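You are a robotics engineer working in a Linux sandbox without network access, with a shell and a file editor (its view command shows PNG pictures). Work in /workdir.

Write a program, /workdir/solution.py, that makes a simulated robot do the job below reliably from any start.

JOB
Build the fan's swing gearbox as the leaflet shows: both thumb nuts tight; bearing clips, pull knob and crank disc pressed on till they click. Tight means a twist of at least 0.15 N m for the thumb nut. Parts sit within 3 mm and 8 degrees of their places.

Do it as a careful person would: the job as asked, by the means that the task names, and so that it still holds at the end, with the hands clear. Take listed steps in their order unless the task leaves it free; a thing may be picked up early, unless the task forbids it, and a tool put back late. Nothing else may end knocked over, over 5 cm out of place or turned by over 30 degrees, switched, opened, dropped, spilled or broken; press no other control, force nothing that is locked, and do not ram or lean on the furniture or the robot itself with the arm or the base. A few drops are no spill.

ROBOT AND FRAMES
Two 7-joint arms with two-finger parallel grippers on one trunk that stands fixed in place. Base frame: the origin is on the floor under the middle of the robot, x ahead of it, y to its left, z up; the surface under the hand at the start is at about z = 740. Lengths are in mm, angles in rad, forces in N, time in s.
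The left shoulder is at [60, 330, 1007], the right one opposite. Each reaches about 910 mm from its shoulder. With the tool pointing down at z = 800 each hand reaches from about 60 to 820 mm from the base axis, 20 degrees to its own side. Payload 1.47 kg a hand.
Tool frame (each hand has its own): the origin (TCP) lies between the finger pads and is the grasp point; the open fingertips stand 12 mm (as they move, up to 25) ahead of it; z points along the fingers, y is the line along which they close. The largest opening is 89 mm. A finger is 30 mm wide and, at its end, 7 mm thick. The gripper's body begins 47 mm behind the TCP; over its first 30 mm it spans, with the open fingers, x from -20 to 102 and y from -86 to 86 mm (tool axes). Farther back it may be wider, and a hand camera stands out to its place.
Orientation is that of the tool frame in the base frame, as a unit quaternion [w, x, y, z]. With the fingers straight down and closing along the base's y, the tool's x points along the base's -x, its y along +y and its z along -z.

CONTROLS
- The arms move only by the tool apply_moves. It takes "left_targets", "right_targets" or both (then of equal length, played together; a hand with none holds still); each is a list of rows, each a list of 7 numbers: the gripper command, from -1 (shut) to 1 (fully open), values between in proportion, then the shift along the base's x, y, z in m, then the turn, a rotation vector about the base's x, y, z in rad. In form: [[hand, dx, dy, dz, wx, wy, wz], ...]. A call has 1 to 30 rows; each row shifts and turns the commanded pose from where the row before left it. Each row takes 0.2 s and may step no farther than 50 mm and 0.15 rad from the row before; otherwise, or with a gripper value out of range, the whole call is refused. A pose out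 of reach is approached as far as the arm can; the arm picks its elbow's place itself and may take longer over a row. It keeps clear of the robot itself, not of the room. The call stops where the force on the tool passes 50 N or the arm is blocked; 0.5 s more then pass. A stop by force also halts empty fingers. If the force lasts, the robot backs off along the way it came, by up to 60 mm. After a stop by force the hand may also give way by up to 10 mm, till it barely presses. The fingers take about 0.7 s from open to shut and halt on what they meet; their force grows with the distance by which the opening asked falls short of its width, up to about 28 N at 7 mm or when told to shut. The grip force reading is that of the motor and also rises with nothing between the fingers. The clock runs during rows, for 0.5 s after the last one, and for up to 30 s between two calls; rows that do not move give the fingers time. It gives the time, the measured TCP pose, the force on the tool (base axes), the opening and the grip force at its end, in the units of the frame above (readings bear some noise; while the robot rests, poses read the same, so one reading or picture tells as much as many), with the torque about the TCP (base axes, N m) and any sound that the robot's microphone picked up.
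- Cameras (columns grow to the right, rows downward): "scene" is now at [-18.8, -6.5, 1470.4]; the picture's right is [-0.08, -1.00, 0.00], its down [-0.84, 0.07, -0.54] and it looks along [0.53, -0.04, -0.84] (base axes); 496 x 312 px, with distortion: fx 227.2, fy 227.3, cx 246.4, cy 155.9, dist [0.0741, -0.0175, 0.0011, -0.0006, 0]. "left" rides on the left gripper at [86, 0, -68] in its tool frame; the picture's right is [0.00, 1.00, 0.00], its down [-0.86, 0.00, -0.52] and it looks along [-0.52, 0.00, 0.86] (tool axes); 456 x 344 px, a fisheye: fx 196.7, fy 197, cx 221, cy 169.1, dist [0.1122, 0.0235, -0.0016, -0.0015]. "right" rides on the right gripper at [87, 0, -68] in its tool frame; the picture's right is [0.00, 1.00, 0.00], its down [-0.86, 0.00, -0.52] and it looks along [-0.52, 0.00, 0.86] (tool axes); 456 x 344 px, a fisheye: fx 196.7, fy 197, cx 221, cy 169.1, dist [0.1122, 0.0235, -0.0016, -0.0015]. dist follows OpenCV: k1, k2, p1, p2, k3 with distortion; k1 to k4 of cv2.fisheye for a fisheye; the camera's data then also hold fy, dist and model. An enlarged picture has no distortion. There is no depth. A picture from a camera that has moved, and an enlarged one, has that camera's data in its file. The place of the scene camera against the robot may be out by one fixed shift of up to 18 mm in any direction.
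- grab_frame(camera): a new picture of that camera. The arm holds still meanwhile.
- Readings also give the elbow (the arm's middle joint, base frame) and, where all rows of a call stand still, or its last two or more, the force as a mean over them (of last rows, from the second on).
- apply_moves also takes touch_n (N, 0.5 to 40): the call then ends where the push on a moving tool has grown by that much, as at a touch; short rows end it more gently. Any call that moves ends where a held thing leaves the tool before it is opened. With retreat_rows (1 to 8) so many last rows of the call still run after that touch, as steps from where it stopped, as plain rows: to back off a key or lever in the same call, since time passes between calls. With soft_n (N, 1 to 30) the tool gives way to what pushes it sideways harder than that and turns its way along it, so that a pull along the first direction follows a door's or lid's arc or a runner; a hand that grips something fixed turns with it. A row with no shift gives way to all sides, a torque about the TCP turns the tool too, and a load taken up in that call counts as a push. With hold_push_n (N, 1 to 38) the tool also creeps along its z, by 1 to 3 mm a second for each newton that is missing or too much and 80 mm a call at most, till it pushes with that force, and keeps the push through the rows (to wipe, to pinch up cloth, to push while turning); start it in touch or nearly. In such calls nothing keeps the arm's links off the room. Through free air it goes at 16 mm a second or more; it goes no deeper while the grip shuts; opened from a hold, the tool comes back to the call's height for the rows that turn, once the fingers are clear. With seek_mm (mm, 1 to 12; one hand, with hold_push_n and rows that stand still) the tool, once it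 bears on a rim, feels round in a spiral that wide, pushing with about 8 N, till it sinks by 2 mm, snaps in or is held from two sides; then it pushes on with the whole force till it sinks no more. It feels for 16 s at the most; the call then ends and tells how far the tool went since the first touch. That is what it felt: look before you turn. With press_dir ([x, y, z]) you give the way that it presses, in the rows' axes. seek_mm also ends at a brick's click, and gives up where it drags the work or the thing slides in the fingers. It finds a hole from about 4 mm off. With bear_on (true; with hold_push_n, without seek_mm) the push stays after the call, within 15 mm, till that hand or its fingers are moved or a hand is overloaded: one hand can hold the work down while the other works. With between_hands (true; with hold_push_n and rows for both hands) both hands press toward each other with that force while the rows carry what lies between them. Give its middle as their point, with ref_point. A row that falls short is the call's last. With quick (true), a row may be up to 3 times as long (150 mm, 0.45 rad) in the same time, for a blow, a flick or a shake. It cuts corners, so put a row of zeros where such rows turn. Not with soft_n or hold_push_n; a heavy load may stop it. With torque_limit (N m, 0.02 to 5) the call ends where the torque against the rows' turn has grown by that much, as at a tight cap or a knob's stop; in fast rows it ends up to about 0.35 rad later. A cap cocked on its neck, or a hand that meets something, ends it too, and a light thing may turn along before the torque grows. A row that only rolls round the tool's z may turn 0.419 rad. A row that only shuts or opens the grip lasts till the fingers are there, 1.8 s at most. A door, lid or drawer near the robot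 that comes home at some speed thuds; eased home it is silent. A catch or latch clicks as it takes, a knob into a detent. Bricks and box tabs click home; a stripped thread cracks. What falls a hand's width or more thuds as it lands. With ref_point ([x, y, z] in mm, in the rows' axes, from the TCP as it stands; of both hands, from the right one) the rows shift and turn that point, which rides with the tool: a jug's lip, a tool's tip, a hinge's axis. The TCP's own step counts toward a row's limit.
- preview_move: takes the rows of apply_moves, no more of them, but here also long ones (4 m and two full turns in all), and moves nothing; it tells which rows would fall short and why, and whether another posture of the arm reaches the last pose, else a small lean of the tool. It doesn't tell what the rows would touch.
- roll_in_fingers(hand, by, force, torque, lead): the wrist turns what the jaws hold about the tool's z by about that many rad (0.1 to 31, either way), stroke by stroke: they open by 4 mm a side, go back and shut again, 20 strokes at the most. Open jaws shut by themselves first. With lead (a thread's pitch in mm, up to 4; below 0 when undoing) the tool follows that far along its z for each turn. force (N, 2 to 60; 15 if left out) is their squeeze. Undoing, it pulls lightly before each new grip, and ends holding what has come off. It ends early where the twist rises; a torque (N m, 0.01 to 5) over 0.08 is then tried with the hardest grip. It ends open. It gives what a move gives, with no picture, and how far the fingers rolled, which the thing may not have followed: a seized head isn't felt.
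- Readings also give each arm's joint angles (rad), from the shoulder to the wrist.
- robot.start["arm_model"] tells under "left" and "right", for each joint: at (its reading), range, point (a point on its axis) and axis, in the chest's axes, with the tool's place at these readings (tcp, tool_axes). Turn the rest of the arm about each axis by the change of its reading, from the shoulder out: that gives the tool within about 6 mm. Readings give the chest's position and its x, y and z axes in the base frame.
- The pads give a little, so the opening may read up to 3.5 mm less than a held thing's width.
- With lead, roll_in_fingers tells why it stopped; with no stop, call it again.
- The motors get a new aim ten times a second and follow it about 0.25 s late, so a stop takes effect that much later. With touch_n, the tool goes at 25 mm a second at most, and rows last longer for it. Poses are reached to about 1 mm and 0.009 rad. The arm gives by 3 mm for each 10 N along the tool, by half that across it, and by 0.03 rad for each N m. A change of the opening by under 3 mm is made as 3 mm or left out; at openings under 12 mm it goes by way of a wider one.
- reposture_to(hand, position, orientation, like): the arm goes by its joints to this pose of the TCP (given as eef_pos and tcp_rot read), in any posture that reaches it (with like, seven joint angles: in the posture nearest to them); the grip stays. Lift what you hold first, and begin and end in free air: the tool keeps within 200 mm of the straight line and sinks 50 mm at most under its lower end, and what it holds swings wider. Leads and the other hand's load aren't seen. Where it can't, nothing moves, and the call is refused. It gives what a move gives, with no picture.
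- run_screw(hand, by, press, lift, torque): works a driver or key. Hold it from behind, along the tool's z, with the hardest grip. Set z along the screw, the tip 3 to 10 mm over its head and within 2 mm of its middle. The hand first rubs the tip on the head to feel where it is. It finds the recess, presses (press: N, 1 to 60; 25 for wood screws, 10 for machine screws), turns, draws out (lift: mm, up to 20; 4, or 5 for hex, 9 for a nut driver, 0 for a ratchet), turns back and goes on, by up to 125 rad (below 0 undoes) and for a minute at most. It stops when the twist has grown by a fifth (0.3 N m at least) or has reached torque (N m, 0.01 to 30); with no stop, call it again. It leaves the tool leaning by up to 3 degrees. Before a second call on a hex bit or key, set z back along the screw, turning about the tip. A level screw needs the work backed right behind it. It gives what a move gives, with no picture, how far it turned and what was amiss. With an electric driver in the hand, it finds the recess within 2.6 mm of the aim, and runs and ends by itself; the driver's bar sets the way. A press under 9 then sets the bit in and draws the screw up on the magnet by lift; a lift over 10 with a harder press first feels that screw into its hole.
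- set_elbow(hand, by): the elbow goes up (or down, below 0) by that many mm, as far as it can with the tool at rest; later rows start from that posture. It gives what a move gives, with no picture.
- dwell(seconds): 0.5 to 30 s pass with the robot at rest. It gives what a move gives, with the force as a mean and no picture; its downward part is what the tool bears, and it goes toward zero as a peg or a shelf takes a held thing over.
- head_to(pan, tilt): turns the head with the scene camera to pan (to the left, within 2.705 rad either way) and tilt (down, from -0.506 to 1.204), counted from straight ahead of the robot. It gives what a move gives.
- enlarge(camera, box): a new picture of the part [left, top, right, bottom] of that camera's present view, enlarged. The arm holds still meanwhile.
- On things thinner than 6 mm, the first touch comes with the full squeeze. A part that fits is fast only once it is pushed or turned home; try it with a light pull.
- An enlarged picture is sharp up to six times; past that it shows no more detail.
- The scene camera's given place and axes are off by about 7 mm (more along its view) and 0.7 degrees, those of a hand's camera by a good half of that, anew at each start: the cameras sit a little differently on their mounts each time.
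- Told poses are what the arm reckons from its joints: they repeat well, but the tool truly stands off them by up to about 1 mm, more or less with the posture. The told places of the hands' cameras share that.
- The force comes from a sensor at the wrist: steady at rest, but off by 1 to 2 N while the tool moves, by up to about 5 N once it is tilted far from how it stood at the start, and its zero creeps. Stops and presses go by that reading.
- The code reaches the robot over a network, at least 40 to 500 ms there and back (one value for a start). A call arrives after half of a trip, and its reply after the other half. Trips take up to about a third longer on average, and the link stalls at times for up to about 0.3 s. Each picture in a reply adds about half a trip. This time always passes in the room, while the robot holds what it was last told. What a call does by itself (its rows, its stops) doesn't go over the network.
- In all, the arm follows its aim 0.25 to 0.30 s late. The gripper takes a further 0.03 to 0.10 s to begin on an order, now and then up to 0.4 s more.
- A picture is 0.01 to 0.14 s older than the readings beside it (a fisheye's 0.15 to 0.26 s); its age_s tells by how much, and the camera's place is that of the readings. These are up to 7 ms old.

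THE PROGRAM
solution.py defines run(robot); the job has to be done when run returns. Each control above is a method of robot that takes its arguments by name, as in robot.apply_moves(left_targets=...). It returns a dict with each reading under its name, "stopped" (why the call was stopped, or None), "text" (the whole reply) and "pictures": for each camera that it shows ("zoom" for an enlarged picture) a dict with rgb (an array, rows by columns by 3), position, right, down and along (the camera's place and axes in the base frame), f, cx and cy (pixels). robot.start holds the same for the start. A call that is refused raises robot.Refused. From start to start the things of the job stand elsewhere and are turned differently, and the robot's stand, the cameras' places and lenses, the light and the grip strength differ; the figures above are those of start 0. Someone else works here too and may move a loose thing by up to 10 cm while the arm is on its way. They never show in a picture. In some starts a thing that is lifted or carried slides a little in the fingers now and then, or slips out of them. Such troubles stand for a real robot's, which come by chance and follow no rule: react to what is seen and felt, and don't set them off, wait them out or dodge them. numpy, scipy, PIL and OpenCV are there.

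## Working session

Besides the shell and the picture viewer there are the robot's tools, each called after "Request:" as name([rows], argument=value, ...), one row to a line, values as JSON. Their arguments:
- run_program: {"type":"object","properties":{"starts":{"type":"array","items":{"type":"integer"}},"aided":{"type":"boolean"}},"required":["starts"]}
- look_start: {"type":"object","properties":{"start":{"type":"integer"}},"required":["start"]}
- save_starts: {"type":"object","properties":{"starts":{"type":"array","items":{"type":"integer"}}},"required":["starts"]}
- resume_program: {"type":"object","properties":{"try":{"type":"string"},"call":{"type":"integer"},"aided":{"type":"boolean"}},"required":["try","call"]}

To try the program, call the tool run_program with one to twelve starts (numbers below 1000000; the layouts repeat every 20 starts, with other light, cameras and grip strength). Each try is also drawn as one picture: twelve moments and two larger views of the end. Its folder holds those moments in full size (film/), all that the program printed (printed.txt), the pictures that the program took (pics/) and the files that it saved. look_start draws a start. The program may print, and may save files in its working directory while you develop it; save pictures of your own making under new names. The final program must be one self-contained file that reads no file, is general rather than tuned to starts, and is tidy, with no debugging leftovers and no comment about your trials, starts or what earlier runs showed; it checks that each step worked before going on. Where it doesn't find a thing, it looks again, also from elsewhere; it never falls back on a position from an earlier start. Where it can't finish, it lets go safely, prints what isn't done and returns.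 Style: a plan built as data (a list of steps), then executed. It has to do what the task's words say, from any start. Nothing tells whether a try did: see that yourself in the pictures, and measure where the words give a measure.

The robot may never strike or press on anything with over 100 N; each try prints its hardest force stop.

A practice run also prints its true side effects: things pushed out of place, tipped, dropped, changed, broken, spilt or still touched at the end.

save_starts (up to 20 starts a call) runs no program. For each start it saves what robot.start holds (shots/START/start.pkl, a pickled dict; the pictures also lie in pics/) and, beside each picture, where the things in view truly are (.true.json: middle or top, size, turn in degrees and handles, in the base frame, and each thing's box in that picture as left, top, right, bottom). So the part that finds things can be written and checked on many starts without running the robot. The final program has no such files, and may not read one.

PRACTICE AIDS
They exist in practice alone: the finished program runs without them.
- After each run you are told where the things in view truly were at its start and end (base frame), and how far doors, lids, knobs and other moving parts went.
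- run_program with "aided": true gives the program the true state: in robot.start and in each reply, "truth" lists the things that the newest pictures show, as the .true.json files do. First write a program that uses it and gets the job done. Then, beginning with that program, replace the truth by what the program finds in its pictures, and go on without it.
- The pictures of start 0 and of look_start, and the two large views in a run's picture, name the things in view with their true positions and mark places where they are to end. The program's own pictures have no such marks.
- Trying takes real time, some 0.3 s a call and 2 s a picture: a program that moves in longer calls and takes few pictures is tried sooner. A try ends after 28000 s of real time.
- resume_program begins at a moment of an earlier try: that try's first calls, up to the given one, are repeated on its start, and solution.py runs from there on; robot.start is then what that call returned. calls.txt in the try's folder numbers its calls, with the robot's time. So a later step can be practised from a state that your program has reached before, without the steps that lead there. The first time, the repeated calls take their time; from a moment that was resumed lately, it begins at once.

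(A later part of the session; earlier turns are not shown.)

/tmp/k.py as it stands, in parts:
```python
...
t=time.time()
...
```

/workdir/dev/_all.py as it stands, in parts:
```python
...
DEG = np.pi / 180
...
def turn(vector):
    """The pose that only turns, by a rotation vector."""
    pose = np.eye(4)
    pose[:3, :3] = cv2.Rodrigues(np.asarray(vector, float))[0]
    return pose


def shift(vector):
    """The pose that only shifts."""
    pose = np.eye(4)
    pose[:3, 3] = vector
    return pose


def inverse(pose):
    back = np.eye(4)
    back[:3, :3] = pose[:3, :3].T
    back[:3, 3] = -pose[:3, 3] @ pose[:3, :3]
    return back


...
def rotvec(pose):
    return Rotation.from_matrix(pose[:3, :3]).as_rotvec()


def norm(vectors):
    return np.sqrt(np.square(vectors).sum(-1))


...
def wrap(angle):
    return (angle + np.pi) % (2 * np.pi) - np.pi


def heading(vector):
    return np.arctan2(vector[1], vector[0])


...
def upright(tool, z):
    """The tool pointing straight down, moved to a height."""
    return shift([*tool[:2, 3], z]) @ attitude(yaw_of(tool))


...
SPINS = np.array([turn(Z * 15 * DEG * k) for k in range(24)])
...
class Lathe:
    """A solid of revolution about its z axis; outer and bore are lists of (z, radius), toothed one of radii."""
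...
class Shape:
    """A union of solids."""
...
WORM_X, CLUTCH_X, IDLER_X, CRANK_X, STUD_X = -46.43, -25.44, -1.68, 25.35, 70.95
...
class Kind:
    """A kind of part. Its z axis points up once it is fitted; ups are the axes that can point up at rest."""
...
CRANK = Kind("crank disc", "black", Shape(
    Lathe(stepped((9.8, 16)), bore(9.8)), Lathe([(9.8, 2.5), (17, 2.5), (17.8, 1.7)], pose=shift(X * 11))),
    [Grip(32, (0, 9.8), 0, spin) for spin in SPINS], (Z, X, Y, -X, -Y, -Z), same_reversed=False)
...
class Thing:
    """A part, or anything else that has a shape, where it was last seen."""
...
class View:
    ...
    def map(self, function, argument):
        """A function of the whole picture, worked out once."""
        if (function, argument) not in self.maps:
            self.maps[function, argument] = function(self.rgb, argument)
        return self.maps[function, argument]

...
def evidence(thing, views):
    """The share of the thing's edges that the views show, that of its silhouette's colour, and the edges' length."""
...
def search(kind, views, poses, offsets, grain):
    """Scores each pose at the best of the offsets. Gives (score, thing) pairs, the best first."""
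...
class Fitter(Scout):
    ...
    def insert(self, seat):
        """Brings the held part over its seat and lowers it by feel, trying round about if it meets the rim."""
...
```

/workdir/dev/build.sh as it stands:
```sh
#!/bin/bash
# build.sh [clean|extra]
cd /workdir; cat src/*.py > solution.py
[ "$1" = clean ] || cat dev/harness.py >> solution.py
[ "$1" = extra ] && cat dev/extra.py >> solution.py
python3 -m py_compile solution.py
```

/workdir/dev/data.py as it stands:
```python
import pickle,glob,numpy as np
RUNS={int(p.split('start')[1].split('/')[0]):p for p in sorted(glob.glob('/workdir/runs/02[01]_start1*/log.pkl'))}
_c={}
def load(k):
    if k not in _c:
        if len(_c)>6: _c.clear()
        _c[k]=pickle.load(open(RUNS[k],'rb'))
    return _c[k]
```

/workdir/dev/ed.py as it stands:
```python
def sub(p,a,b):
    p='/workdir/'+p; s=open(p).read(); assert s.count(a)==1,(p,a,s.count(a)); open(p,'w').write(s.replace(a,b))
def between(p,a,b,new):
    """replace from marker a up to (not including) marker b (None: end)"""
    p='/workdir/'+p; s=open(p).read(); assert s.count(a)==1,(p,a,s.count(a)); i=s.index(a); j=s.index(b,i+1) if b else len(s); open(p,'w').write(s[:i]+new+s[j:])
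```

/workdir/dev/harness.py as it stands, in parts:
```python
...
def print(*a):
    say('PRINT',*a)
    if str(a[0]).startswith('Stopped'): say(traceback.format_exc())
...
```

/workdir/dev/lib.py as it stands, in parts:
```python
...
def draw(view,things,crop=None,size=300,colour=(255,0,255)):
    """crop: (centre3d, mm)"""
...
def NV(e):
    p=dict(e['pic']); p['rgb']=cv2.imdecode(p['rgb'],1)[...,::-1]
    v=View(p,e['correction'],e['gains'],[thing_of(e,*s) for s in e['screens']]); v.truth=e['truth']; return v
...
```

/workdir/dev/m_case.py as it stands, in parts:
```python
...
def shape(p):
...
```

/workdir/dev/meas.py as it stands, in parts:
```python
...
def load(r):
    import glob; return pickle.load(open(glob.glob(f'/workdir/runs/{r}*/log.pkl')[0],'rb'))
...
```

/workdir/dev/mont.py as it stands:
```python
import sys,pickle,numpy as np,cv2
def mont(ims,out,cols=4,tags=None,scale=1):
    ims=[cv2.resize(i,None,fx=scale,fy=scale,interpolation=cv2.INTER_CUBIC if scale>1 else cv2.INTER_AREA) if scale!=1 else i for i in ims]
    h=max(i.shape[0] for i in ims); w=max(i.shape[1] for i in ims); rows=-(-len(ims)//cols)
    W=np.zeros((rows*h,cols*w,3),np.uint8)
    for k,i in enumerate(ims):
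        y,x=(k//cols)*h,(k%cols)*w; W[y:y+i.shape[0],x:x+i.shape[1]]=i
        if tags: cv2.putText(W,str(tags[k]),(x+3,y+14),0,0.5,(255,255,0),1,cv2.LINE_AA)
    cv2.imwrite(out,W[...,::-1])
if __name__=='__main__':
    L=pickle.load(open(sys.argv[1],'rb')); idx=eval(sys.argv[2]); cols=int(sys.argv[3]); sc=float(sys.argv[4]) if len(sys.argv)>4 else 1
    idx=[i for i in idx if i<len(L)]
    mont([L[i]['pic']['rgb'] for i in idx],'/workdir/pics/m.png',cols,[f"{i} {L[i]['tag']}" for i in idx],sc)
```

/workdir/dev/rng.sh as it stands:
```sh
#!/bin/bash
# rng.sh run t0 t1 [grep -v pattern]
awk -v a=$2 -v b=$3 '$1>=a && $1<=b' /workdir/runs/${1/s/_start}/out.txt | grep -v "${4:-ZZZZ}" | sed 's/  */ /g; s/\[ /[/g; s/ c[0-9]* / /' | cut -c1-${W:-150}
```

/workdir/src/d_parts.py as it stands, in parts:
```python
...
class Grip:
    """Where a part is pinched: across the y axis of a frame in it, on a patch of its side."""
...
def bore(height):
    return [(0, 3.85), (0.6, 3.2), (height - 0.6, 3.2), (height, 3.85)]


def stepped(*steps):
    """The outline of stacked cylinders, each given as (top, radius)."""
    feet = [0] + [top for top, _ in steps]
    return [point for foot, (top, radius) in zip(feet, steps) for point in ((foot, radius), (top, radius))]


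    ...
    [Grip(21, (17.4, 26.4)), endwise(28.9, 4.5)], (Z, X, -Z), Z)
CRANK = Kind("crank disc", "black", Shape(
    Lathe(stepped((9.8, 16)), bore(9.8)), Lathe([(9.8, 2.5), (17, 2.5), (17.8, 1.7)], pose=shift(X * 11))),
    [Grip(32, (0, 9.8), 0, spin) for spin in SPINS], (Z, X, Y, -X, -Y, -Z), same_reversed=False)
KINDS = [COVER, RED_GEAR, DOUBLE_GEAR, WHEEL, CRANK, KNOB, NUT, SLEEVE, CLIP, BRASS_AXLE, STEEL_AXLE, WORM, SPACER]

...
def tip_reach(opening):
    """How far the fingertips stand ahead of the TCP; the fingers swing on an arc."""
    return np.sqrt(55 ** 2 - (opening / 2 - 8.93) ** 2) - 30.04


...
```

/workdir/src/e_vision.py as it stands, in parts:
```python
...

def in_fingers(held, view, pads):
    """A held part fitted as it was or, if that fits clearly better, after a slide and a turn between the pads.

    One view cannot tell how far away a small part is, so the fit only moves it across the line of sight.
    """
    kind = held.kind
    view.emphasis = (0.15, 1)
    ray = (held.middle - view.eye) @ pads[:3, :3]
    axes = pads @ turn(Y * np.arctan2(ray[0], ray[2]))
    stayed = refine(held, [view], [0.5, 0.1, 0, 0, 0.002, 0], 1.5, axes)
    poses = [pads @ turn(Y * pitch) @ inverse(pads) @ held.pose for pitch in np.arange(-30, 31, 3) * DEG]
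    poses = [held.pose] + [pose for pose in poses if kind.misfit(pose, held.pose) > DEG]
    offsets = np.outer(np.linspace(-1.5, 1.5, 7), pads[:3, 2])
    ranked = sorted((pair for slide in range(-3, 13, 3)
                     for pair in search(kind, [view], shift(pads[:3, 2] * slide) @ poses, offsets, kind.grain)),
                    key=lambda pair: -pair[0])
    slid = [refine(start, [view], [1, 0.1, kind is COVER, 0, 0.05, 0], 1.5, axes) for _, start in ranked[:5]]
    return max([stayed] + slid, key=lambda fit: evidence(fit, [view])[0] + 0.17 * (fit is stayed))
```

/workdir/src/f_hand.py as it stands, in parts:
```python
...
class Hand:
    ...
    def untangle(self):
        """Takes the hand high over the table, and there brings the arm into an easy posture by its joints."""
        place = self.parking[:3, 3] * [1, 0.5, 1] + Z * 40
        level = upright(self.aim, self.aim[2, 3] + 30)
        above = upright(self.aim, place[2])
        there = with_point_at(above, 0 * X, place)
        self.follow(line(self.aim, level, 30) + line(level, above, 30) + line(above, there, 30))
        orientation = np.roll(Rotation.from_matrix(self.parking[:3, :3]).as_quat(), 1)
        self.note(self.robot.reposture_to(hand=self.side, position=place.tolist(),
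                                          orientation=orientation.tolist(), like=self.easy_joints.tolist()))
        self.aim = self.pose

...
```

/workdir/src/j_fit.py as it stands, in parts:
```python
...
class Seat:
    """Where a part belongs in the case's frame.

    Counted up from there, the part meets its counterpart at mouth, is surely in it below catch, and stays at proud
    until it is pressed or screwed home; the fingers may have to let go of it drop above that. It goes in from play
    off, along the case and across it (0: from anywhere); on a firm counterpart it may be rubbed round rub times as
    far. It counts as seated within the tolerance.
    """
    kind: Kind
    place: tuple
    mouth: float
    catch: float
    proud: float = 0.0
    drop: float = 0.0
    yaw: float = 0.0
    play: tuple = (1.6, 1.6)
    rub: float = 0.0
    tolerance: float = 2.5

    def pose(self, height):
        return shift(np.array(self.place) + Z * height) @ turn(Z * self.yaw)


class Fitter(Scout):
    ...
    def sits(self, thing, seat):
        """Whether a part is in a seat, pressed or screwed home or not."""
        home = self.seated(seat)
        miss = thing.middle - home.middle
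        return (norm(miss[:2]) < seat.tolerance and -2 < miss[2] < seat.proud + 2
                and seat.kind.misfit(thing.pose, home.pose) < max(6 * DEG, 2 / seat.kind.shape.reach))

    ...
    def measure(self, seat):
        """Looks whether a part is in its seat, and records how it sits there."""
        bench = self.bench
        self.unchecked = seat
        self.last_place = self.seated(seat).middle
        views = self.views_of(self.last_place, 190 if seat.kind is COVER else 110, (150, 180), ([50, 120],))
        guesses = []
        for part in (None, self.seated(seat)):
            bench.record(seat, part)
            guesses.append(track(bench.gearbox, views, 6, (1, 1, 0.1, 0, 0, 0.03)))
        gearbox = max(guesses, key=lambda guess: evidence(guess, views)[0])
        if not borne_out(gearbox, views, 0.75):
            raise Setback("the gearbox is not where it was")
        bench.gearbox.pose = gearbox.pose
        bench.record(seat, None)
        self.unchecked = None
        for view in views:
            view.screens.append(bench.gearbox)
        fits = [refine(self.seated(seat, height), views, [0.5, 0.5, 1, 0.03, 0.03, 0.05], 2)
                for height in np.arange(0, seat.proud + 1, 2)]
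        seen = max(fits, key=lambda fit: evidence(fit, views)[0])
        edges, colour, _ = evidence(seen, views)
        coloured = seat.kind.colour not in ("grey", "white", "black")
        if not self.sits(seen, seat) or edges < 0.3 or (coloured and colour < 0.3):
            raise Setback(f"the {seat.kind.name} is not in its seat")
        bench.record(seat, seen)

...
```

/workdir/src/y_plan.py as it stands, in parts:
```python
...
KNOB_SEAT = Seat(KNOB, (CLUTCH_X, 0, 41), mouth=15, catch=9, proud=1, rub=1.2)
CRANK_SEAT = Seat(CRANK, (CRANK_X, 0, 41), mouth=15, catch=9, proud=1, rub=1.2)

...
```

View /workdir/pics/m.png

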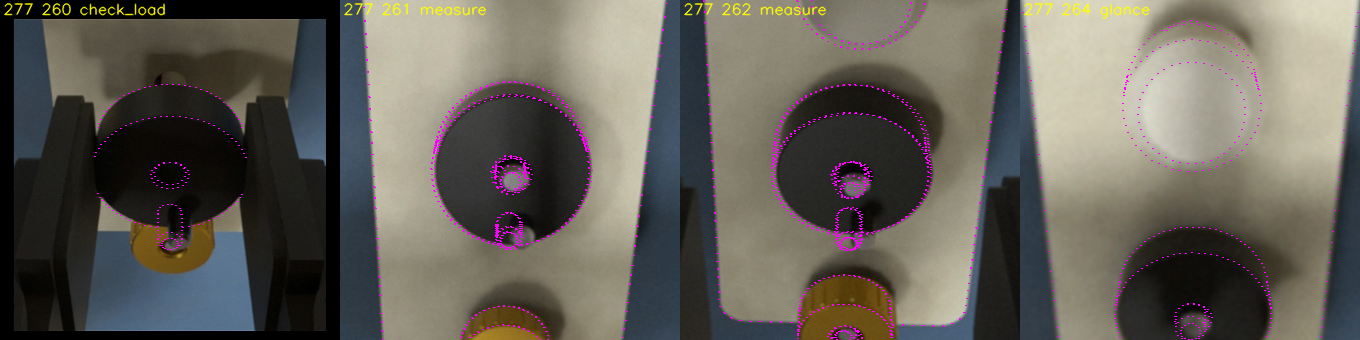

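```bash
cd /workdir && cat > dev/mk_crank.py <<'E'
import sys; sys.path.insert(0,'/workdir/dev')
from lib import *
out=[]
for p in sorted(glob.glob('/workdir/runs/0[234]*/log.pkl')):
    run=p.split('/')[-2]
    if int(run[:3])<25: continue
    L=pickle.load(open(p,'rb')); row=[]
    for i,e in enumerate(L):
        F=[f for n,f in e['fits'] if n=='crank disc']; T=[t for t in e['truth'] if 'crank' in t['name']]
        if F and T and norm(Thing(CRANK,F[-1]).middle-T[0]['centre'])<5 and 'yaw' in T[0]:
            e=dict(e,run=run,i=i,true=T[0],fit=F[-1],truth=[]); out.append(e)
            row.append('%s%.0f'%(e['tag'][0],wrap(heading(F[-1][:3,0])-T[0]['yaw']*DEG)/DEG)+('*' if T[0]['tilt']>3 else ''))
    if int(run[:3])>=32: print(run,' '.join(row))
pickle.dump(out,open('/workdir/dev/crank.pkl','wb')); print(len(out))
E
python3 dev/mk_crank.py; grep "locate crank" runs/039_start277/out.txt | cut -c1-200
```

```text
032_start186 i0 i0
032_start187 i-1 i-1
032_start188 i-1* i-1* r-3*
032_start191 i-1 i-1 r-0 r-1
032_start193 i0 i0 r2
032_start196 i-0* i-0*
032_start197 i0 i0 r-0 r-1 r-1 r-1 r-1 r-0 r-2
032_start198 i1 i1
032_start200 i-1 i-1 r0
032_start201 i-0 i-0
032_start203 i1 i1
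032_start204 i0 i0
033_start213 i0 i0
033_start216 i0* i0*
033_start218 i1 i1
036_start220 i-0 i-0 g-0 g-0 c-0 c1 c1 m1 m1
036_start221 i-1 i-1 g1 g1 c0 c0 c0 m1 m1
036_start223 i1 i1 g-0 g-1 c-1 c-1 c-1 m-1 m-1
036_start224 i0 i0
036_start226 i1 i1 g1 g0 c0 c-0 c-0 m1 m1
036_start227 i-0 i-0 i-1 i-1 i-0 i-0 g-0 g-0 c0 c0 c1 m1 m1
036_start228 i-2* i-2* g-3* g-4* c-4* c-2* c-2* m1 m1
036_start231 i-1 i-1 g-2 g-1 c-1 c-0 c-0 m1 m1
036_start233 i-0 i-0 r0 g0 g0 c0 c-1 c-1 m0 m0
036_start236 i-1* i-1* g2* g2* c1* c1 c1 m1 m1
036_start237 i0 i0 g0 g0 c0 c-0 c-0 m-0 m-0
036_start238 i1 i1 g0 g-0 c0 c-0 c-0 m1 m1
037_start240 i-0 i-0 r1 r2 i-0 i-0 i-0 i-0
037_start241 i-1 i-1 r0 i-0 i-0 i0 i0
037_start242 i1 i1 r1 r1 r1 r1 i1 i1 r-0 r-0 i1 i1 i1 i1
037_start243 i1 i1 r-1 r-0 r-0 i-1 i-1 i0 i0 i-0 i-0
037_start244 i0 i0 i0 i0 i1 i1 i0 i0 g-1 g-1 c-1 i1 i1 g1 g1 c1 c-0 c-0 m1 m1
037_start245 i0 i0 r-2 i-0 i-0 i-0 i-0 i-0 i-0
037_start246 i1 i1 r1 r1 r1 i0 i0 r-0 r0 r2 r-0 r1 r-0 r-1 r2 r0 r1 r1 i1 i1 i1 i1
037_start247 i-0 i-0
037_start248 i-1* i-1*
037_start249 i-1 i-1 r1 r0 r0 r0
037_start250 i-1 i-1 i-0 i-0 i-0 i-0
037_start251 i-0 i-0
039_start272 i-0 i-0 g-0 g-0 c-0 c1 c1 m0 m0
039_start273 i1 i1 g0 g0 c1 c-0 c-0 m-0 m-0
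039_start274 i-1 i-1 g0 g0 c-0 c-1 c-1 m-0 m-0
039_start275 i-1 i-1 g-0 g-0 c-0 c0 c1 m0 m0
039_start276 i0* i0* g2* g2* c1* c1 c1 m1 m1
039_start277 i1 i1 r1 g1 g1 c0 c-10 c-10 m-12 m-12
039_start278 i1 i1 g0 g0 c-0 c-0 c-0 m1 m1
039_start279 i-0 i-0 g-0 g-0 c0 c-0 c-0 m0 m0
039_start292 i-0 i-0 g-0 g-0 c-0 c1 c1 m0 m0
039_start294 i0 i0 g0 g0 c-0 c-0 c-0 m1 m1
039_start297 i1 i1 g1 g1 c1 c1 c1 m0 m0
039_start299 i-0 i-0 i-0 i-0 g0 g0 c-0 c-0 c-0 m0 m0
591
 322 c118 v39   locate crank disc at [ 632.8 -194.8  756.9] lean 0 yaw -241.4 err [-0.2  1.2 -0.1] ev [  0.7    0.83 473.13] merit 15.6 OK 42.8s
```

```bash
cd /workdir && cat > dev/t_pin.py <<'E'
import sys; sys.path.insert(0,'/workdir/dev')
from lib import *
S=pickle.load(open('/workdir/dev/crank.pkl','rb'))
PIN=Kind('pin','black',Shape(CRANK.shape.solids[1]))
A=np.arange(-40,41,1.0); ims=[];lab=[]
res={}
for j,e in enumerate(S):
    if e['tag'] not in ('check_load','measure') or e['true']['tilt']>3: continue
    if e['tag']=='measure' and not (S[j-1]['tag']=='measure' and S[j-1]['i']==e['i']-1): continue
    V=[NV(e)]+([NV(S[j-1])] if e['tag']=='measure' else [])
    p=e['fit']@turn(Z*wrap(e['true']['yaw']*DEG-heading(e['fit'][:3,0])))
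    for v in V:
        v.screens.append(Thing(Kind('d','black',Shape(CRANK.shape.solids[0])),p))
    s=np.array([evidence(Thing(PIN,p@turn(Z*a*DEG)),V)[0] for a in A])
    far=np.abs(A)>=7
    res.setdefault(e['run'],[]).append('%s %3.0f %.2f/%.2f'%(e['tag'][0],A[s.argmax()],s[np.abs(A)<=3].max(),s[far].max()))
    if e['tag']=='check_load' and S[j+1]['tag']=='measure': ims.append(draw(V[0],[],(Thing(CRANK,p).middle,45),170)); lab.append(e['run'][-3:])
for r,x in res.items(): print(r,' | '.join(x))
mont(ims[-32:],'/workdir/pics/m.png',8,lab[-32:])
E
python3 dev/t_pin.py
```

```text
027_start140 c  -1 0.74/0.20 | c  -1 0.72/0.21 | c   1 0.66/0.30 | m   0 0.72/0.27
027_start141 c   1 0.74/0.31 | c  -1 0.69/0.19 | c   0 0.67/0.26 | m   0 0.68/0.24
027_start148 c  -1 0.63/0.26 | c   0 0.61/0.29 | m   0 0.62/0.28
027_start153 c   1 0.67/0.21 | c   0 0.71/0.19 | c   1 0.62/0.28 | m   1 0.63/0.27
027_start156 c   1 0.72/0.33 | c   2 0.74/0.34 | m   1 0.69/0.32
027_start157 c  -1 0.70/0.23 | c   1 0.65/0.19 | c   0 0.72/0.32 | m   1 0.66/0.31
029_start162 c  -1 0.70/0.20 | c   0 0.68/0.20 | c   0 0.68/0.29 | m   0 0.65/0.27
029_start165 c   0 0.73/0.22 | c   1 0.58/0.20 | c   2 0.62/0.30 | m   0 0.70/0.30
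029_start169 c   0 0.74/0.22 | c  -1 0.73/0.19 | c  -1 0.68/0.34 | m   0 0.68/0.32
029_start170 c  -1 0.72/0.30 | c   0 0.72/0.19 | c   0 0.66/0.33 | m   0 0.75/0.30
029_start172 c   0 0.63/0.22 | c   0 0.67/0.20 | c   0 0.60/0.33 | m   0 0.65/0.24
029_start174 c   0 0.75/0.25 | c   0 0.71/0.24 | c   0 0.63/0.31 | m   0 0.72/0.29
029_start175 c   0 0.70/0.25 | c   1 0.72/0.22 | c   0 0.68/0.37 | m   1 0.63/0.32
029_start179 c   0 0.62/0.20 | c   1 0.65/0.21 | c  -1 0.67/0.31 | m   1 0.64/0.26
036_start220 c  -1 0.64/0.26 | c   3 0.65/0.33 | c   0 0.64/0.28 | m   1 0.63/0.29
036_start221 c   0 0.69/0.31 | c   1 0.75/0.22 | c   1 0.63/0.32 | m   1 0.65/0.31
036_start223 c  -1 0.63/0.17 | c  -1 0.66/0.18 | c   0 0.65/0.29 | m  -1 0.73/0.29
036_start226 c  -1 0.68/0.26 | c   0 0.71/0.21 | c  -1 0.67/0.33 | m   1 0.62/0.34
036_start227 c   0 0.51/0.25 | c   0 0.67/0.18 | c   0 0.63/0.26 | m   1 0.62/0.27
036_start228 m   1 0.66/0.34
036_start231 c  -1 0.70/0.23 | c   0 0.64/0.16 | c   0 0.62/0.27 | m   1 0.58/0.24
036_start233 c   1 0.67/0.21 | c   0 0.70/0.17 | c   0 0.59/0.28 | m   0 0.60/0.22
036_start236 c   1 0.73/0.37 | c   0 0.74/0.34 | m   1 0.69/0.28
036_start237 c   0 0.68/0.21 | c  -1 0.67/0.17 | c   1 0.63/0.28 | m   0 0.67/0.22
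036_start238 c   0 0.75/0.26 | c  -1 0.64/0.26 | c   0 0.58/0.32 | m   1 0.66/0.30
037_start244 c   0 0.60/0.24 | c   0 0.59/0.20 | c   0 0.64/0.19 | c   1 0.60/0.21 | m   1 0.65/0.35
039_start272 c   0 0.66/0.20 | c   0 0.63/0.24 | c   1 0.64/0.34 | m   1 0.68/0.28
039_start273 c   1 0.66/0.21 | c   0 0.68/0.19 | c   0 0.60/0.30 | m   0 0.68/0.32
039_start274 c   1 0.76/0.30 | c   0 0.66/0.22 | c  -1 0.65/0.31 | m   0 0.66/0.27
039_start275 c   0 0.72/0.21 | c   0 0.75/0.22 | c   1 0.74/0.32 | m   0 0.67/0.28
039_start276 c   0 0.72/0.32 | c   4 0.70/0.53 | m   1 0.74/0.29
039_start277 c   0 0.53/0.20 | c   1 0.61/0.19 | c   0 0.60/0.30 | m   1 0.59/0.25
039_start278 c   1 0.76/0.25 | c   0 0.69/0.17 | c   0 0.63/0.29 | m   1 0.62/0.29
039_start279 c   0 0.57/0.20 | c  -1 0.62/0.26 | c   0 0.59/0.33 | m   0 0.58/0.29
039_start292 c  -1 0.69/0.16 | c   1 0.71/0.18 | c   1 0.66/0.33 | m   0 0.72/0.23
039_start294 c   0 0.78/0.27 | c   1 0.73/0.24 | c   0 0.74/0.33 | m   0 0.72/0.29
039_start297 c   1 0.73/0.21 | c   0 0.69/0.19 | c   0 0.66/0.26 | m   0 0.69/0.26
039_start299 c   1 0.61/0.21 | c   0 0.69/0.23 | c  -1 0.58/0.32 | m   0 0.72/0.29
```

View /workdir/pics/m.png

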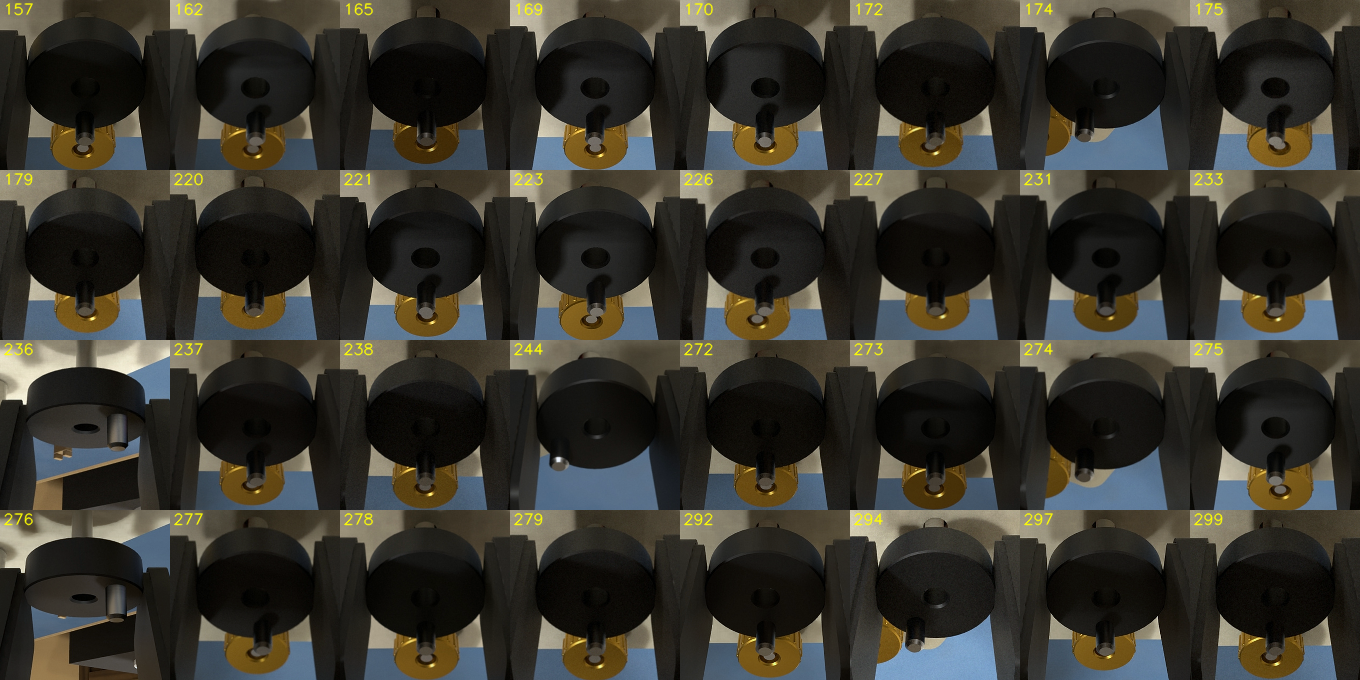

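```bash
cd /workdir && python3 - <<'E'
exec(open('/workdir/dev/ed.py').read())
sub('src/e_vision.py','''def in_fingers(held, view, pads):''','''def turned_to_pin(thing, views):
    """The crank disc turned to where the views show its pin, if that is clearly elsewhere; other parts as they are."""
    if thing.kind is not CRANK:
        return thing
    poses = [thing.pose @ turn(Z * angle) for angle in np.arange(-60, 61) * DEG]
    scores = np.array([evidence(Thing(CRANK_PIN, pose), views)[0] for pose in poses])
    return Thing(CRANK, poses[scores.argmax()]) if scores.max() > max(scores[60] + 0.15, 0.42) else thing


def in_fingers(held, view, pads):''')
sub('src/e_vision.py','''    return max([stayed] + slid, key=lambda fit: evidence(fit, [view])[0] + 0.17 * (fit is stayed))
''','''    best = max([stayed] + slid, key=lambda fit: evidence(fit, [view])[0] + 0.17 * (fit is stayed))
    view.emphasis = (1, 1)
    return turned_to_pin(best, [view])
''')
sub('src/d_parts.py','''CRANK = Kind("crank disc", "black", Shape(
    Lathe(stepped((9.8, 16)), bore(9.8)), Lathe([(9.8, 2.5), (17, 2.5), (17.8, 1.7)], pose=shift(X * 11))),
    [Grip(32, (0, 9.8), 0, spin) for spin in SPINS], (Z, X, Y, -X, -Y, -Z), same_reversed=False)
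''','''CRANK_PIN = Kind("crank pin", "grey", Shape(Lathe([(9.8, 2.5), (17, 2.5), (17.8, 1.7)], pose=shift(X * 11))))
CRANK = Kind("crank disc", "black", Shape(Lathe(stepped((9.8, 16)), bore(9.8)), *CRANK_PIN.shape.solids),
             [Grip(32, (0, 9.8), 0, spin) for spin in SPINS], (Z, X, Y, -X, -Y, -Z), same_reversed=False)
''')
sub('src/j_fit.py','''        seen = max(fits, key=lambda fit: evidence(fit, views)[0])
''','''        seen = turned_to_pin(max(fits, key=lambda fit: evidence(fit, views)[0]), views)
''')
E
cat > dev/t_pin2.py <<'E'
import sys; sys.path.insert(0,'/workdir/dev')
from lib import *
S=pickle.load(open('/workdir/dev/crank.pkl','rb')); R=[]
for j,e in enumerate(S):
    if e['tag'] not in ('check_load','measure'): continue
    if e['tag']=='measure' and not (S[j-1]['tag']=='measure' and S[j-1]['i']==e['i']-1): continue
    V=[NV(e)]+([NV(S[j-1])] if e['tag']=='measure' else [])
    r=[]
    for a in (0,4,-7,15):
        h=Thing(CRANK,e['fit']@turn(Z*a*DEG))
        g=turned_to_pin(h,V) if e['tag']=='measure' else in_fingers(h,V[0],e['pose']@shift(Z*(tip_reach(e['opening'])-5)))
        r.append(rotvec(inverse(e['fit'])@g.pose)[2]/DEG)
    R.append(r)
    if np.abs(r).max()>4.5 or e['true']['tilt']>3: print(e['run'],e['i'],e['tag'],e['true']['tilt'],np.round(r,1))
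print(len(R),np.percentile(np.abs(R),[50,90],axis=0))
E
python3 dev/t_pin2.py
```

```text
027_start148 140 check_load 29 [4. 4. 5. 5.]
027_start156 142 check_load 25 [ 0. -1. -1.  1.]
036_start228 232 check_load 26 [-0. -7. -7. -7.]
036_start228 234 check_load 6 [-0. -3. -7. -3.]
036_start228 236 check_load 6 [ 0. -5. -7. -5.]
036_start236 227 check_load 25 [-0. -0. -1. -1.]
039_start276 232 check_load 25 [-0. -1. -1. -1.]
039_start277 258 check_load 0 [11. 11. 11. 11.]
039_start277 260 check_load 0 [10. 10. 10. 11.]
039_start277 262 measure 0 [13. 13. 13. 15.]
153 [[0. 0. 0. 0.]
 [0. 1. 1. 1.]]
```

```bash
cd /workdir && python3 - <<'E'
import glob,re,collections,numpy as np
R=collections.defaultdict(list)
for p in glob.glob('/workdir/runs/03[2-9]*/out.txt'):
    for r in open(p):
        m=re.search(r'MEASURE (.*?) (True|False) miss \[(.*?)\] ang (\S+) ev \[(.*?)\]',r)
        if m and m[2]=='True': R[m[1]].append([*map(float,m[3].split()),float(m[4]),*map(float,m[5].split()[:2])])
np.set_printoptions(precision=2,suppress=True,linewidth=200)
for k,v in R.items():
    v=np.array(v); print('%20s'%k,len(v),'xy',np.percentile(np.hypot(v[:,0],v[:,1]),[50,95,100]),'z',np.percentile(v[:,2],[0,50,100]),'ang',np.percentile(v[:,3],[50,95,100]),'edges',np.percentile(v[:,4],[0,5,50]),'col',np.percentile(v[:,5],[0,5,50]))
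E
grep -h "STOPPED" runs/03[69]*/out.txt | sed 's/.*STOPPED//; s/row [0-9]*//; s/(left hand)\|(right hand)//' | sort | uniq -c | cut -c1-170
```

```text
          steel worm 47 xy [0.67 1.06 1.22] z [-0.9  0.3  1.2] ang [1.5  2.07 2.3 ] edges [0.38 0.38 0.44] col [-0.06 -0.02  0.02]
        bearing clip 95 xy [0.3  0.52 1.  ] z [-1.6  1.5  2.4] ang [0.8 1.4 3.6] edges [0.66 0.72 0.77] col [0.76 0.8  0.85]
    short brass axle 47 xy [0.22 0.36 0.36] z [-0.8 -0.1  0.7] ang [0.4  1.27 1.3 ] edges [0.67 0.72 0.77] col [0.72 0.75 0.77]
     long steel axle 92 xy [0.14 0.31 0.32] z [-0.6 -0.   0.6] ang [0.3 0.7 1. ] edges [0.56 0.66 0.74] col [-0.15 -0.09  0.03]
    white worm wheel 43 xy [0.5 1.  1. ] z [-0.8 -0.1  0.4] ang [2.5  3.29 3.8 ] edges [0.53 0.54 0.58] col [0.11 0.16 0.23]
  yellow double gear 43 xy [0.58 1.02 1.12] z [0.2 0.9 1.9] ang [2.1  2.88 3.  ] edges [0.56 0.58 0.62] col [0.69 0.7  0.76]
         gear spacer 43 xy [0.28 0.58 0.82] z [-0.6 -0.1  0.7] ang [0.6  1.98 2.2 ] edges [0.63 0.67 0.74] col [0.12 0.23 0.51]
      large red gear 43 xy [0.58 1.26 1.36] z [0.  1.  1.7] ang [1.5  2.39 2.7 ] edges [0.6  0.6  0.65] col [0.68 0.7  0.77]
       clutch sleeve 41 xy [0.45 1.   1.17] z [-0.9  0.   1.1] ang [0.9 1.7 3. ] edges [0.64 0.65 0.71] col [0.6  0.63 0.68]
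          gear cover 41 xy [0.14 0.4  0.82] z [-0.3  0.2  0.5] ang [0.2 0.4 0.9] edges [0.61 0.79 0.86] col [0.74 0.87 0.92]
           thumb nut 300 xy [0.36 0.85 2.1 ] z [-0.8  0.8  7.3] ang [0.5 1.3 2.1] edges [0.65 0.7  0.75] col [0.52 0.69 0.8 ]
           pull knob 24 xy [0.36 0.91 0.92] z [1.  1.5 1.9] ang [0.3 0.6 0.6] edges [0.55 0.55 0.62] col [0.02 0.02 0.04]
          crank disc 24 xy [0.25 0.81 1.08] z [0.4 1.1 1.8] ang [1.65 2.28 2.4 ] edges [0.65 0.69 0.77] col [0.37 0.41 0.66]
     13  apply_moves stopped in  : the held thing left the tool; the commanded pose is now the measured one
     71  apply_moves stopped in  : the torque grew by the amount asked; the commanded pose is now the measured one
```

```bash
cd /workdir && python3 - <<'E'
exec(open('/workdir/dev/ed.py').read())
sub('src/j_fit.py','''    far. It counts as seated within the tolerance.
''','''    far. It counts as seated within the tolerance and the skew.
''')
sub('src/j_fit.py','''    tolerance: float = 2.5
''','''    tolerance: float = 2.5
    skew: float = 7 * DEG
''')
sub('src/j_fit.py','< max(6 * DEG, 2 / seat.kind.shape.reach))','< seat.skew)')
sub('src/y_plan.py','''(CRANK_X, 0, 41), mouth=15, catch=9, proud=1, rub=1.2)''','''(CRANK_X, 0, 41), mouth=15, catch=9, proud=1, rub=1.2, skew=4.5 * DEG)''')
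E
dev/rng.sh 039s297 540 660 | cut -c1-220; dev/rng.sh 039s278 420 470 | cut -c1-220; grep -c set_elbow runs/039*/out.txt
```

```text
 540 v82 track glance gearbox at [536.5 -100.8 774.5] lean 0 yaw -89.9 err ? ev [0.78 0.97 2112.31] moved [-0.22 -0.27 0.03]
 545 v83 load [-0. 0. -0.] pitch 0.0 [0.81 0.88 74.41] err [-0.5 -0.4 0.3]
 549 v83 feel free part [-46. 19.2 29.5] low 23.6 miss [0.2 -0.4 -0.1] F [0. 0.6 0.3]
 549 v84 track glance gearbox at [536.8 -100.5 774.6] lean 0 yaw -89.9 err ? ev [0.64 0.7 2153.09] moved [0.3 0.3 0.07]
 549 v85 load [-0.3 0. -0.3] pitch 0.0 [0.8 0.86 74.24] err [-0.1 -0.8 -0.2]
 552 v85 feel TOUCH part [-45.9 18.9 25.2] low 19.3 miss [-0.1 -0.5 6.5] F [0.3 0.5 0.3]
 563 v85 RUBBED part [-47. 19.2 23.3] low 17.4 [0.3 2.4 -0.9]
 564 v85 feel TOUCH part [-46.6 19.4 22. ] low 16.1 miss [0.5 0.7 2.9] F [-0.4 1.4 -0.1]
 575 v87 track measure gearbox at [536.4 -100.8 774.5] lean 0 yaw -89.8 err ? ev [0.69 0.93 2601.88] moved [-0.11 0.04 -0.02]
 575 v87 track measure gearbox at [536.3 -100.8 774.6] lean 0 yaw -89.9 err ? ev [0.7 0.93 2612.62] moved [-0.14 0.01 0.04]
 575 v87 MEASURE bearing clip True miss [0.1 0.1 1.5] ang 0.7 ev [0.78 0.83 219.94] err [-0.6 -0.5 -0.4]
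 575 v87 STEP press the first bearing clip home real 1113 cpu 131
 580 v88 track glance gearbox at [536.3 -101. 774.5] lean 0 yaw -89.8 err ? ev [0.78 0.97 2115.07] moved [-0.06 -0.24 -0.02]
 582 v89 track glance gearbox at [536.4 -100.8 774.4] lean 0 yaw -89.8 err ? ev [0.67 0.69 2256.53] moved [0.14 0.24 -0.06]
 586 v89 feel free tips [-46.8 19.3 31.6] miss [0.3 0.4 0.6] F [-0.2 0.4 -0.5]
 588 v89 feel TOUCH tips [-45.8 19.4 27.9] miss [0.4 -0.6 4.9] F [0.2 0.8 0.8]
 590 v89 force [-2.2 1.9 9. ] tips [-45.7 19.7 27.7]
 592 v89 force [-4.8 3.4 15.1] tips [-45.6 19.9 27.6]
 593 v89 HEARD heard: snap
 593 v89 force [-8.6 5.8 21.8] tips [-45.8 19.4 26.7]
 596 v89 STEP put on the second bearing clip real 1166 cpu 131
 596 v89 grasp bearing clip none 0.1s
 596 v89 grasp bearing clip 5.56 left w19 o33 pitch 75 tip [0.4 0. 13.2] tool [397.6 206.6 776.8] yaw -19 tilt -15 6.5s
 606 v89 set_elbow left aim [477. 179.9 840.4] yaw -19 tilt -0 is [478.3 168.7 840.4] yaw -17 tilt -0 [-2.67 -0.12 3.04 2.3 -0.01 0.72 -3.07] q7 -2.74
 608 v89 set_elbow left aim [477. 179.9 840.4] yaw -19 tilt -0 is [477.6 170.7 839.9] yaw -17 tilt -0 [-2.67 -0.12 3.04 2.3 -0.01 0.72 -3.07] q7 -2.74
 610 v89 set_elbow left aim [477. 179.9 840.4] yaw -19 tilt -0 is [476.5 171.8 839.8] yaw -17 tilt -0 [-2.67 -0.11 3.04 2.31 -0.01 0.72 -3.07] q7 -2.7
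 612 v89 set_elbow left aim [477. 179.9 840.4] yaw -19 tilt -0 is [475.5 172.9 839.9] yaw -17 tilt -0 [-2.67 -0.11 3.04 2.31 -0.01 0.72 -3.07] q7 -2.7
 613 v89 reposture_to left aim [380. 280. 1060.] yaw -17 tilt -0 is [474.3 172.9 849.7] yaw -17 tilt -0 [-2.66 -0.09 3.03 2.31 -0.01 0.75 -3.07] q7 2.
 632 v90 track glance bearing clip at [411. 202.4 752.3] lean 90 yaw -18.9 err [-0. -0.6 0.3] ev [0.78 0.82 121.51] moved [0.29 0.21 0. ]
 638 v90 feel free tips [-306.5 -131.7 16.3] miss [-0.4 0.5 0. ] F [0.9 0.6 -0.2]
 638 v91 track glance bearing clip at [410.3 202.9 752.3] lean 90 yaw -18.6 err [-0.7 -0.1 0.3] ev [0.83 0.94 118.69] moved [-0.65 0.54 0. ]
 640 v91 feel free tips [-307.5 -132.1 4.7] miss [-0.1 0.9 -0.5] F [1.1 0.4 -0.4]
 642 v91 opening 18.7 asked 11.6 N 22.2
 647 v92 load [-0.1 -0. -0.1] pitch 0.0 [0.74 0.89 76.96] err [-0.7 0.5 0.5]
 647 v92 goal [417.1 -31.8 775.7] yaw 30 tilt 57 lean 18 0.3s
 657 v92 feel free part [-59.9 -134.3 31.5] low 24.5 miss [0.4 -0.6 -0.4] F [-1.4 -2.3 -1.3]
 657 v93 load [0.1 -0. 0.1] pitch -0.0 [0.84 0.89 76.97] err [-0.2 -0.6 1.5]
 428 v70 track measure gearbox at [537.1 0.4 774.9] lean 0 yaw -90.0 err ? ev [0.78 0.93 2821.67] moved [0.04 -0.33 0.28]
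 428 v70 track measure gearbox at [537.1 0.4 774.9] lean 0 yaw -90.0 err ? ev [0.75 0.93 3072.38] moved [0.04 -0.32 0.3 ]
 428 v70 MEASURE steel worm True miss [-0.9 0.1 0.8] ang 1.8 ev [0.46 0.04 293.42] err [0.2 0.7 0.8]
 428 v70 STEP put on the first bearing clip real 859 cpu 116
 428 v70 grasp bearing clip none 0.6s
 428 v70 grasp bearing clip 5.57 left w19 o33 pitch 75 tip [0.4 0. 13.2] tool [514.2 342.5 776.8] yaw 2 tilt -15 6.1s
 444 v70 set_elbow left aim [598. 346.1 840.5] yaw 2 tilt -0 is [595.1 341.6 841.1] yaw 8 tilt 0 [-3.05 -0.37 3.02 1.94 0.06 0.84 -3.06] q7 -2.78
 446 v70 set_elbow left aim [598. 346.1 840.5] yaw 2 tilt -0 is [595.7 340.7 841.2] yaw 7 tilt -0 [-3.04 -0.37 3.02 1.94 0.04 0.83 -3.06] q7 -2.78
 448 v70 set_elbow left aim [598. 346.1 840.5] yaw 2 tilt -0 is [595.8 341.2 841.2] yaw 7 tilt -0 [-3.05 -0.37 3.02 1.94 0.04 0.83 -3.07] q7 -2.78
 450 v70 set_elbow left aim [598. 346.1 840.5] yaw 2 tilt -0 is [596.7 340.1 840.9] yaw 6 tilt -0 [-3.04 -0.37 3.02 1.94 0.03 0.83 -3.07] q7 -2.78
 455 v70 reposture_to left aim [380. 280. 1060.] yaw 6 tilt -0 is [379.2 280.5 1060.4] yaw 6 tilt -0 [-2.26 0.65 2.62 2.26 -0.32 1.47 -2.55] q7 -2.71
runs/039_start272/out.txt:0
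runs/039_start273/out.txt:0
runs/039_start274/out.txt:0
runs/039_start275/out.txt:0
runs/039_start276/out.txt:0
runs/039_start277/out.txt:0
runs/039_start278/out.txt:4
runs/039_start279/out.txt:0
runs/039_start292/out.txt:0
runs/039_start294/out.txt:0
runs/039_start297/out.txt:4
runs/039_start299/out.txt:0
```

```bash
cd /workdir && python3 - <<'E'
exec(open('/workdir/dev/ed.py').read())
sub('src/f_hand.py','''        """Takes the hand high over the table, and there brings the arm into an easy posture by its joints."""
''','''        """Unwinds the wrist, takes the hand high up, and there brings the arm into an easy posture by its joints."""
''')
sub('src/f_hand.py','''        level = upright(self.aim, self.aim[2, 3] + 30)
        above = upright(self.aim, place[2])
''','''        level = upright(self.aim, self.aim[2, 3] + 30) @ turn(-Z * 0.4 * self.sense * self.joints[6])
        above = upright(level, place[2])
''')
E
rm -rf runs/03[0-7]*/pics runs/02*/pics; dev/build.sh; cp -r src bak/src_040
```

```text
(no output)
```

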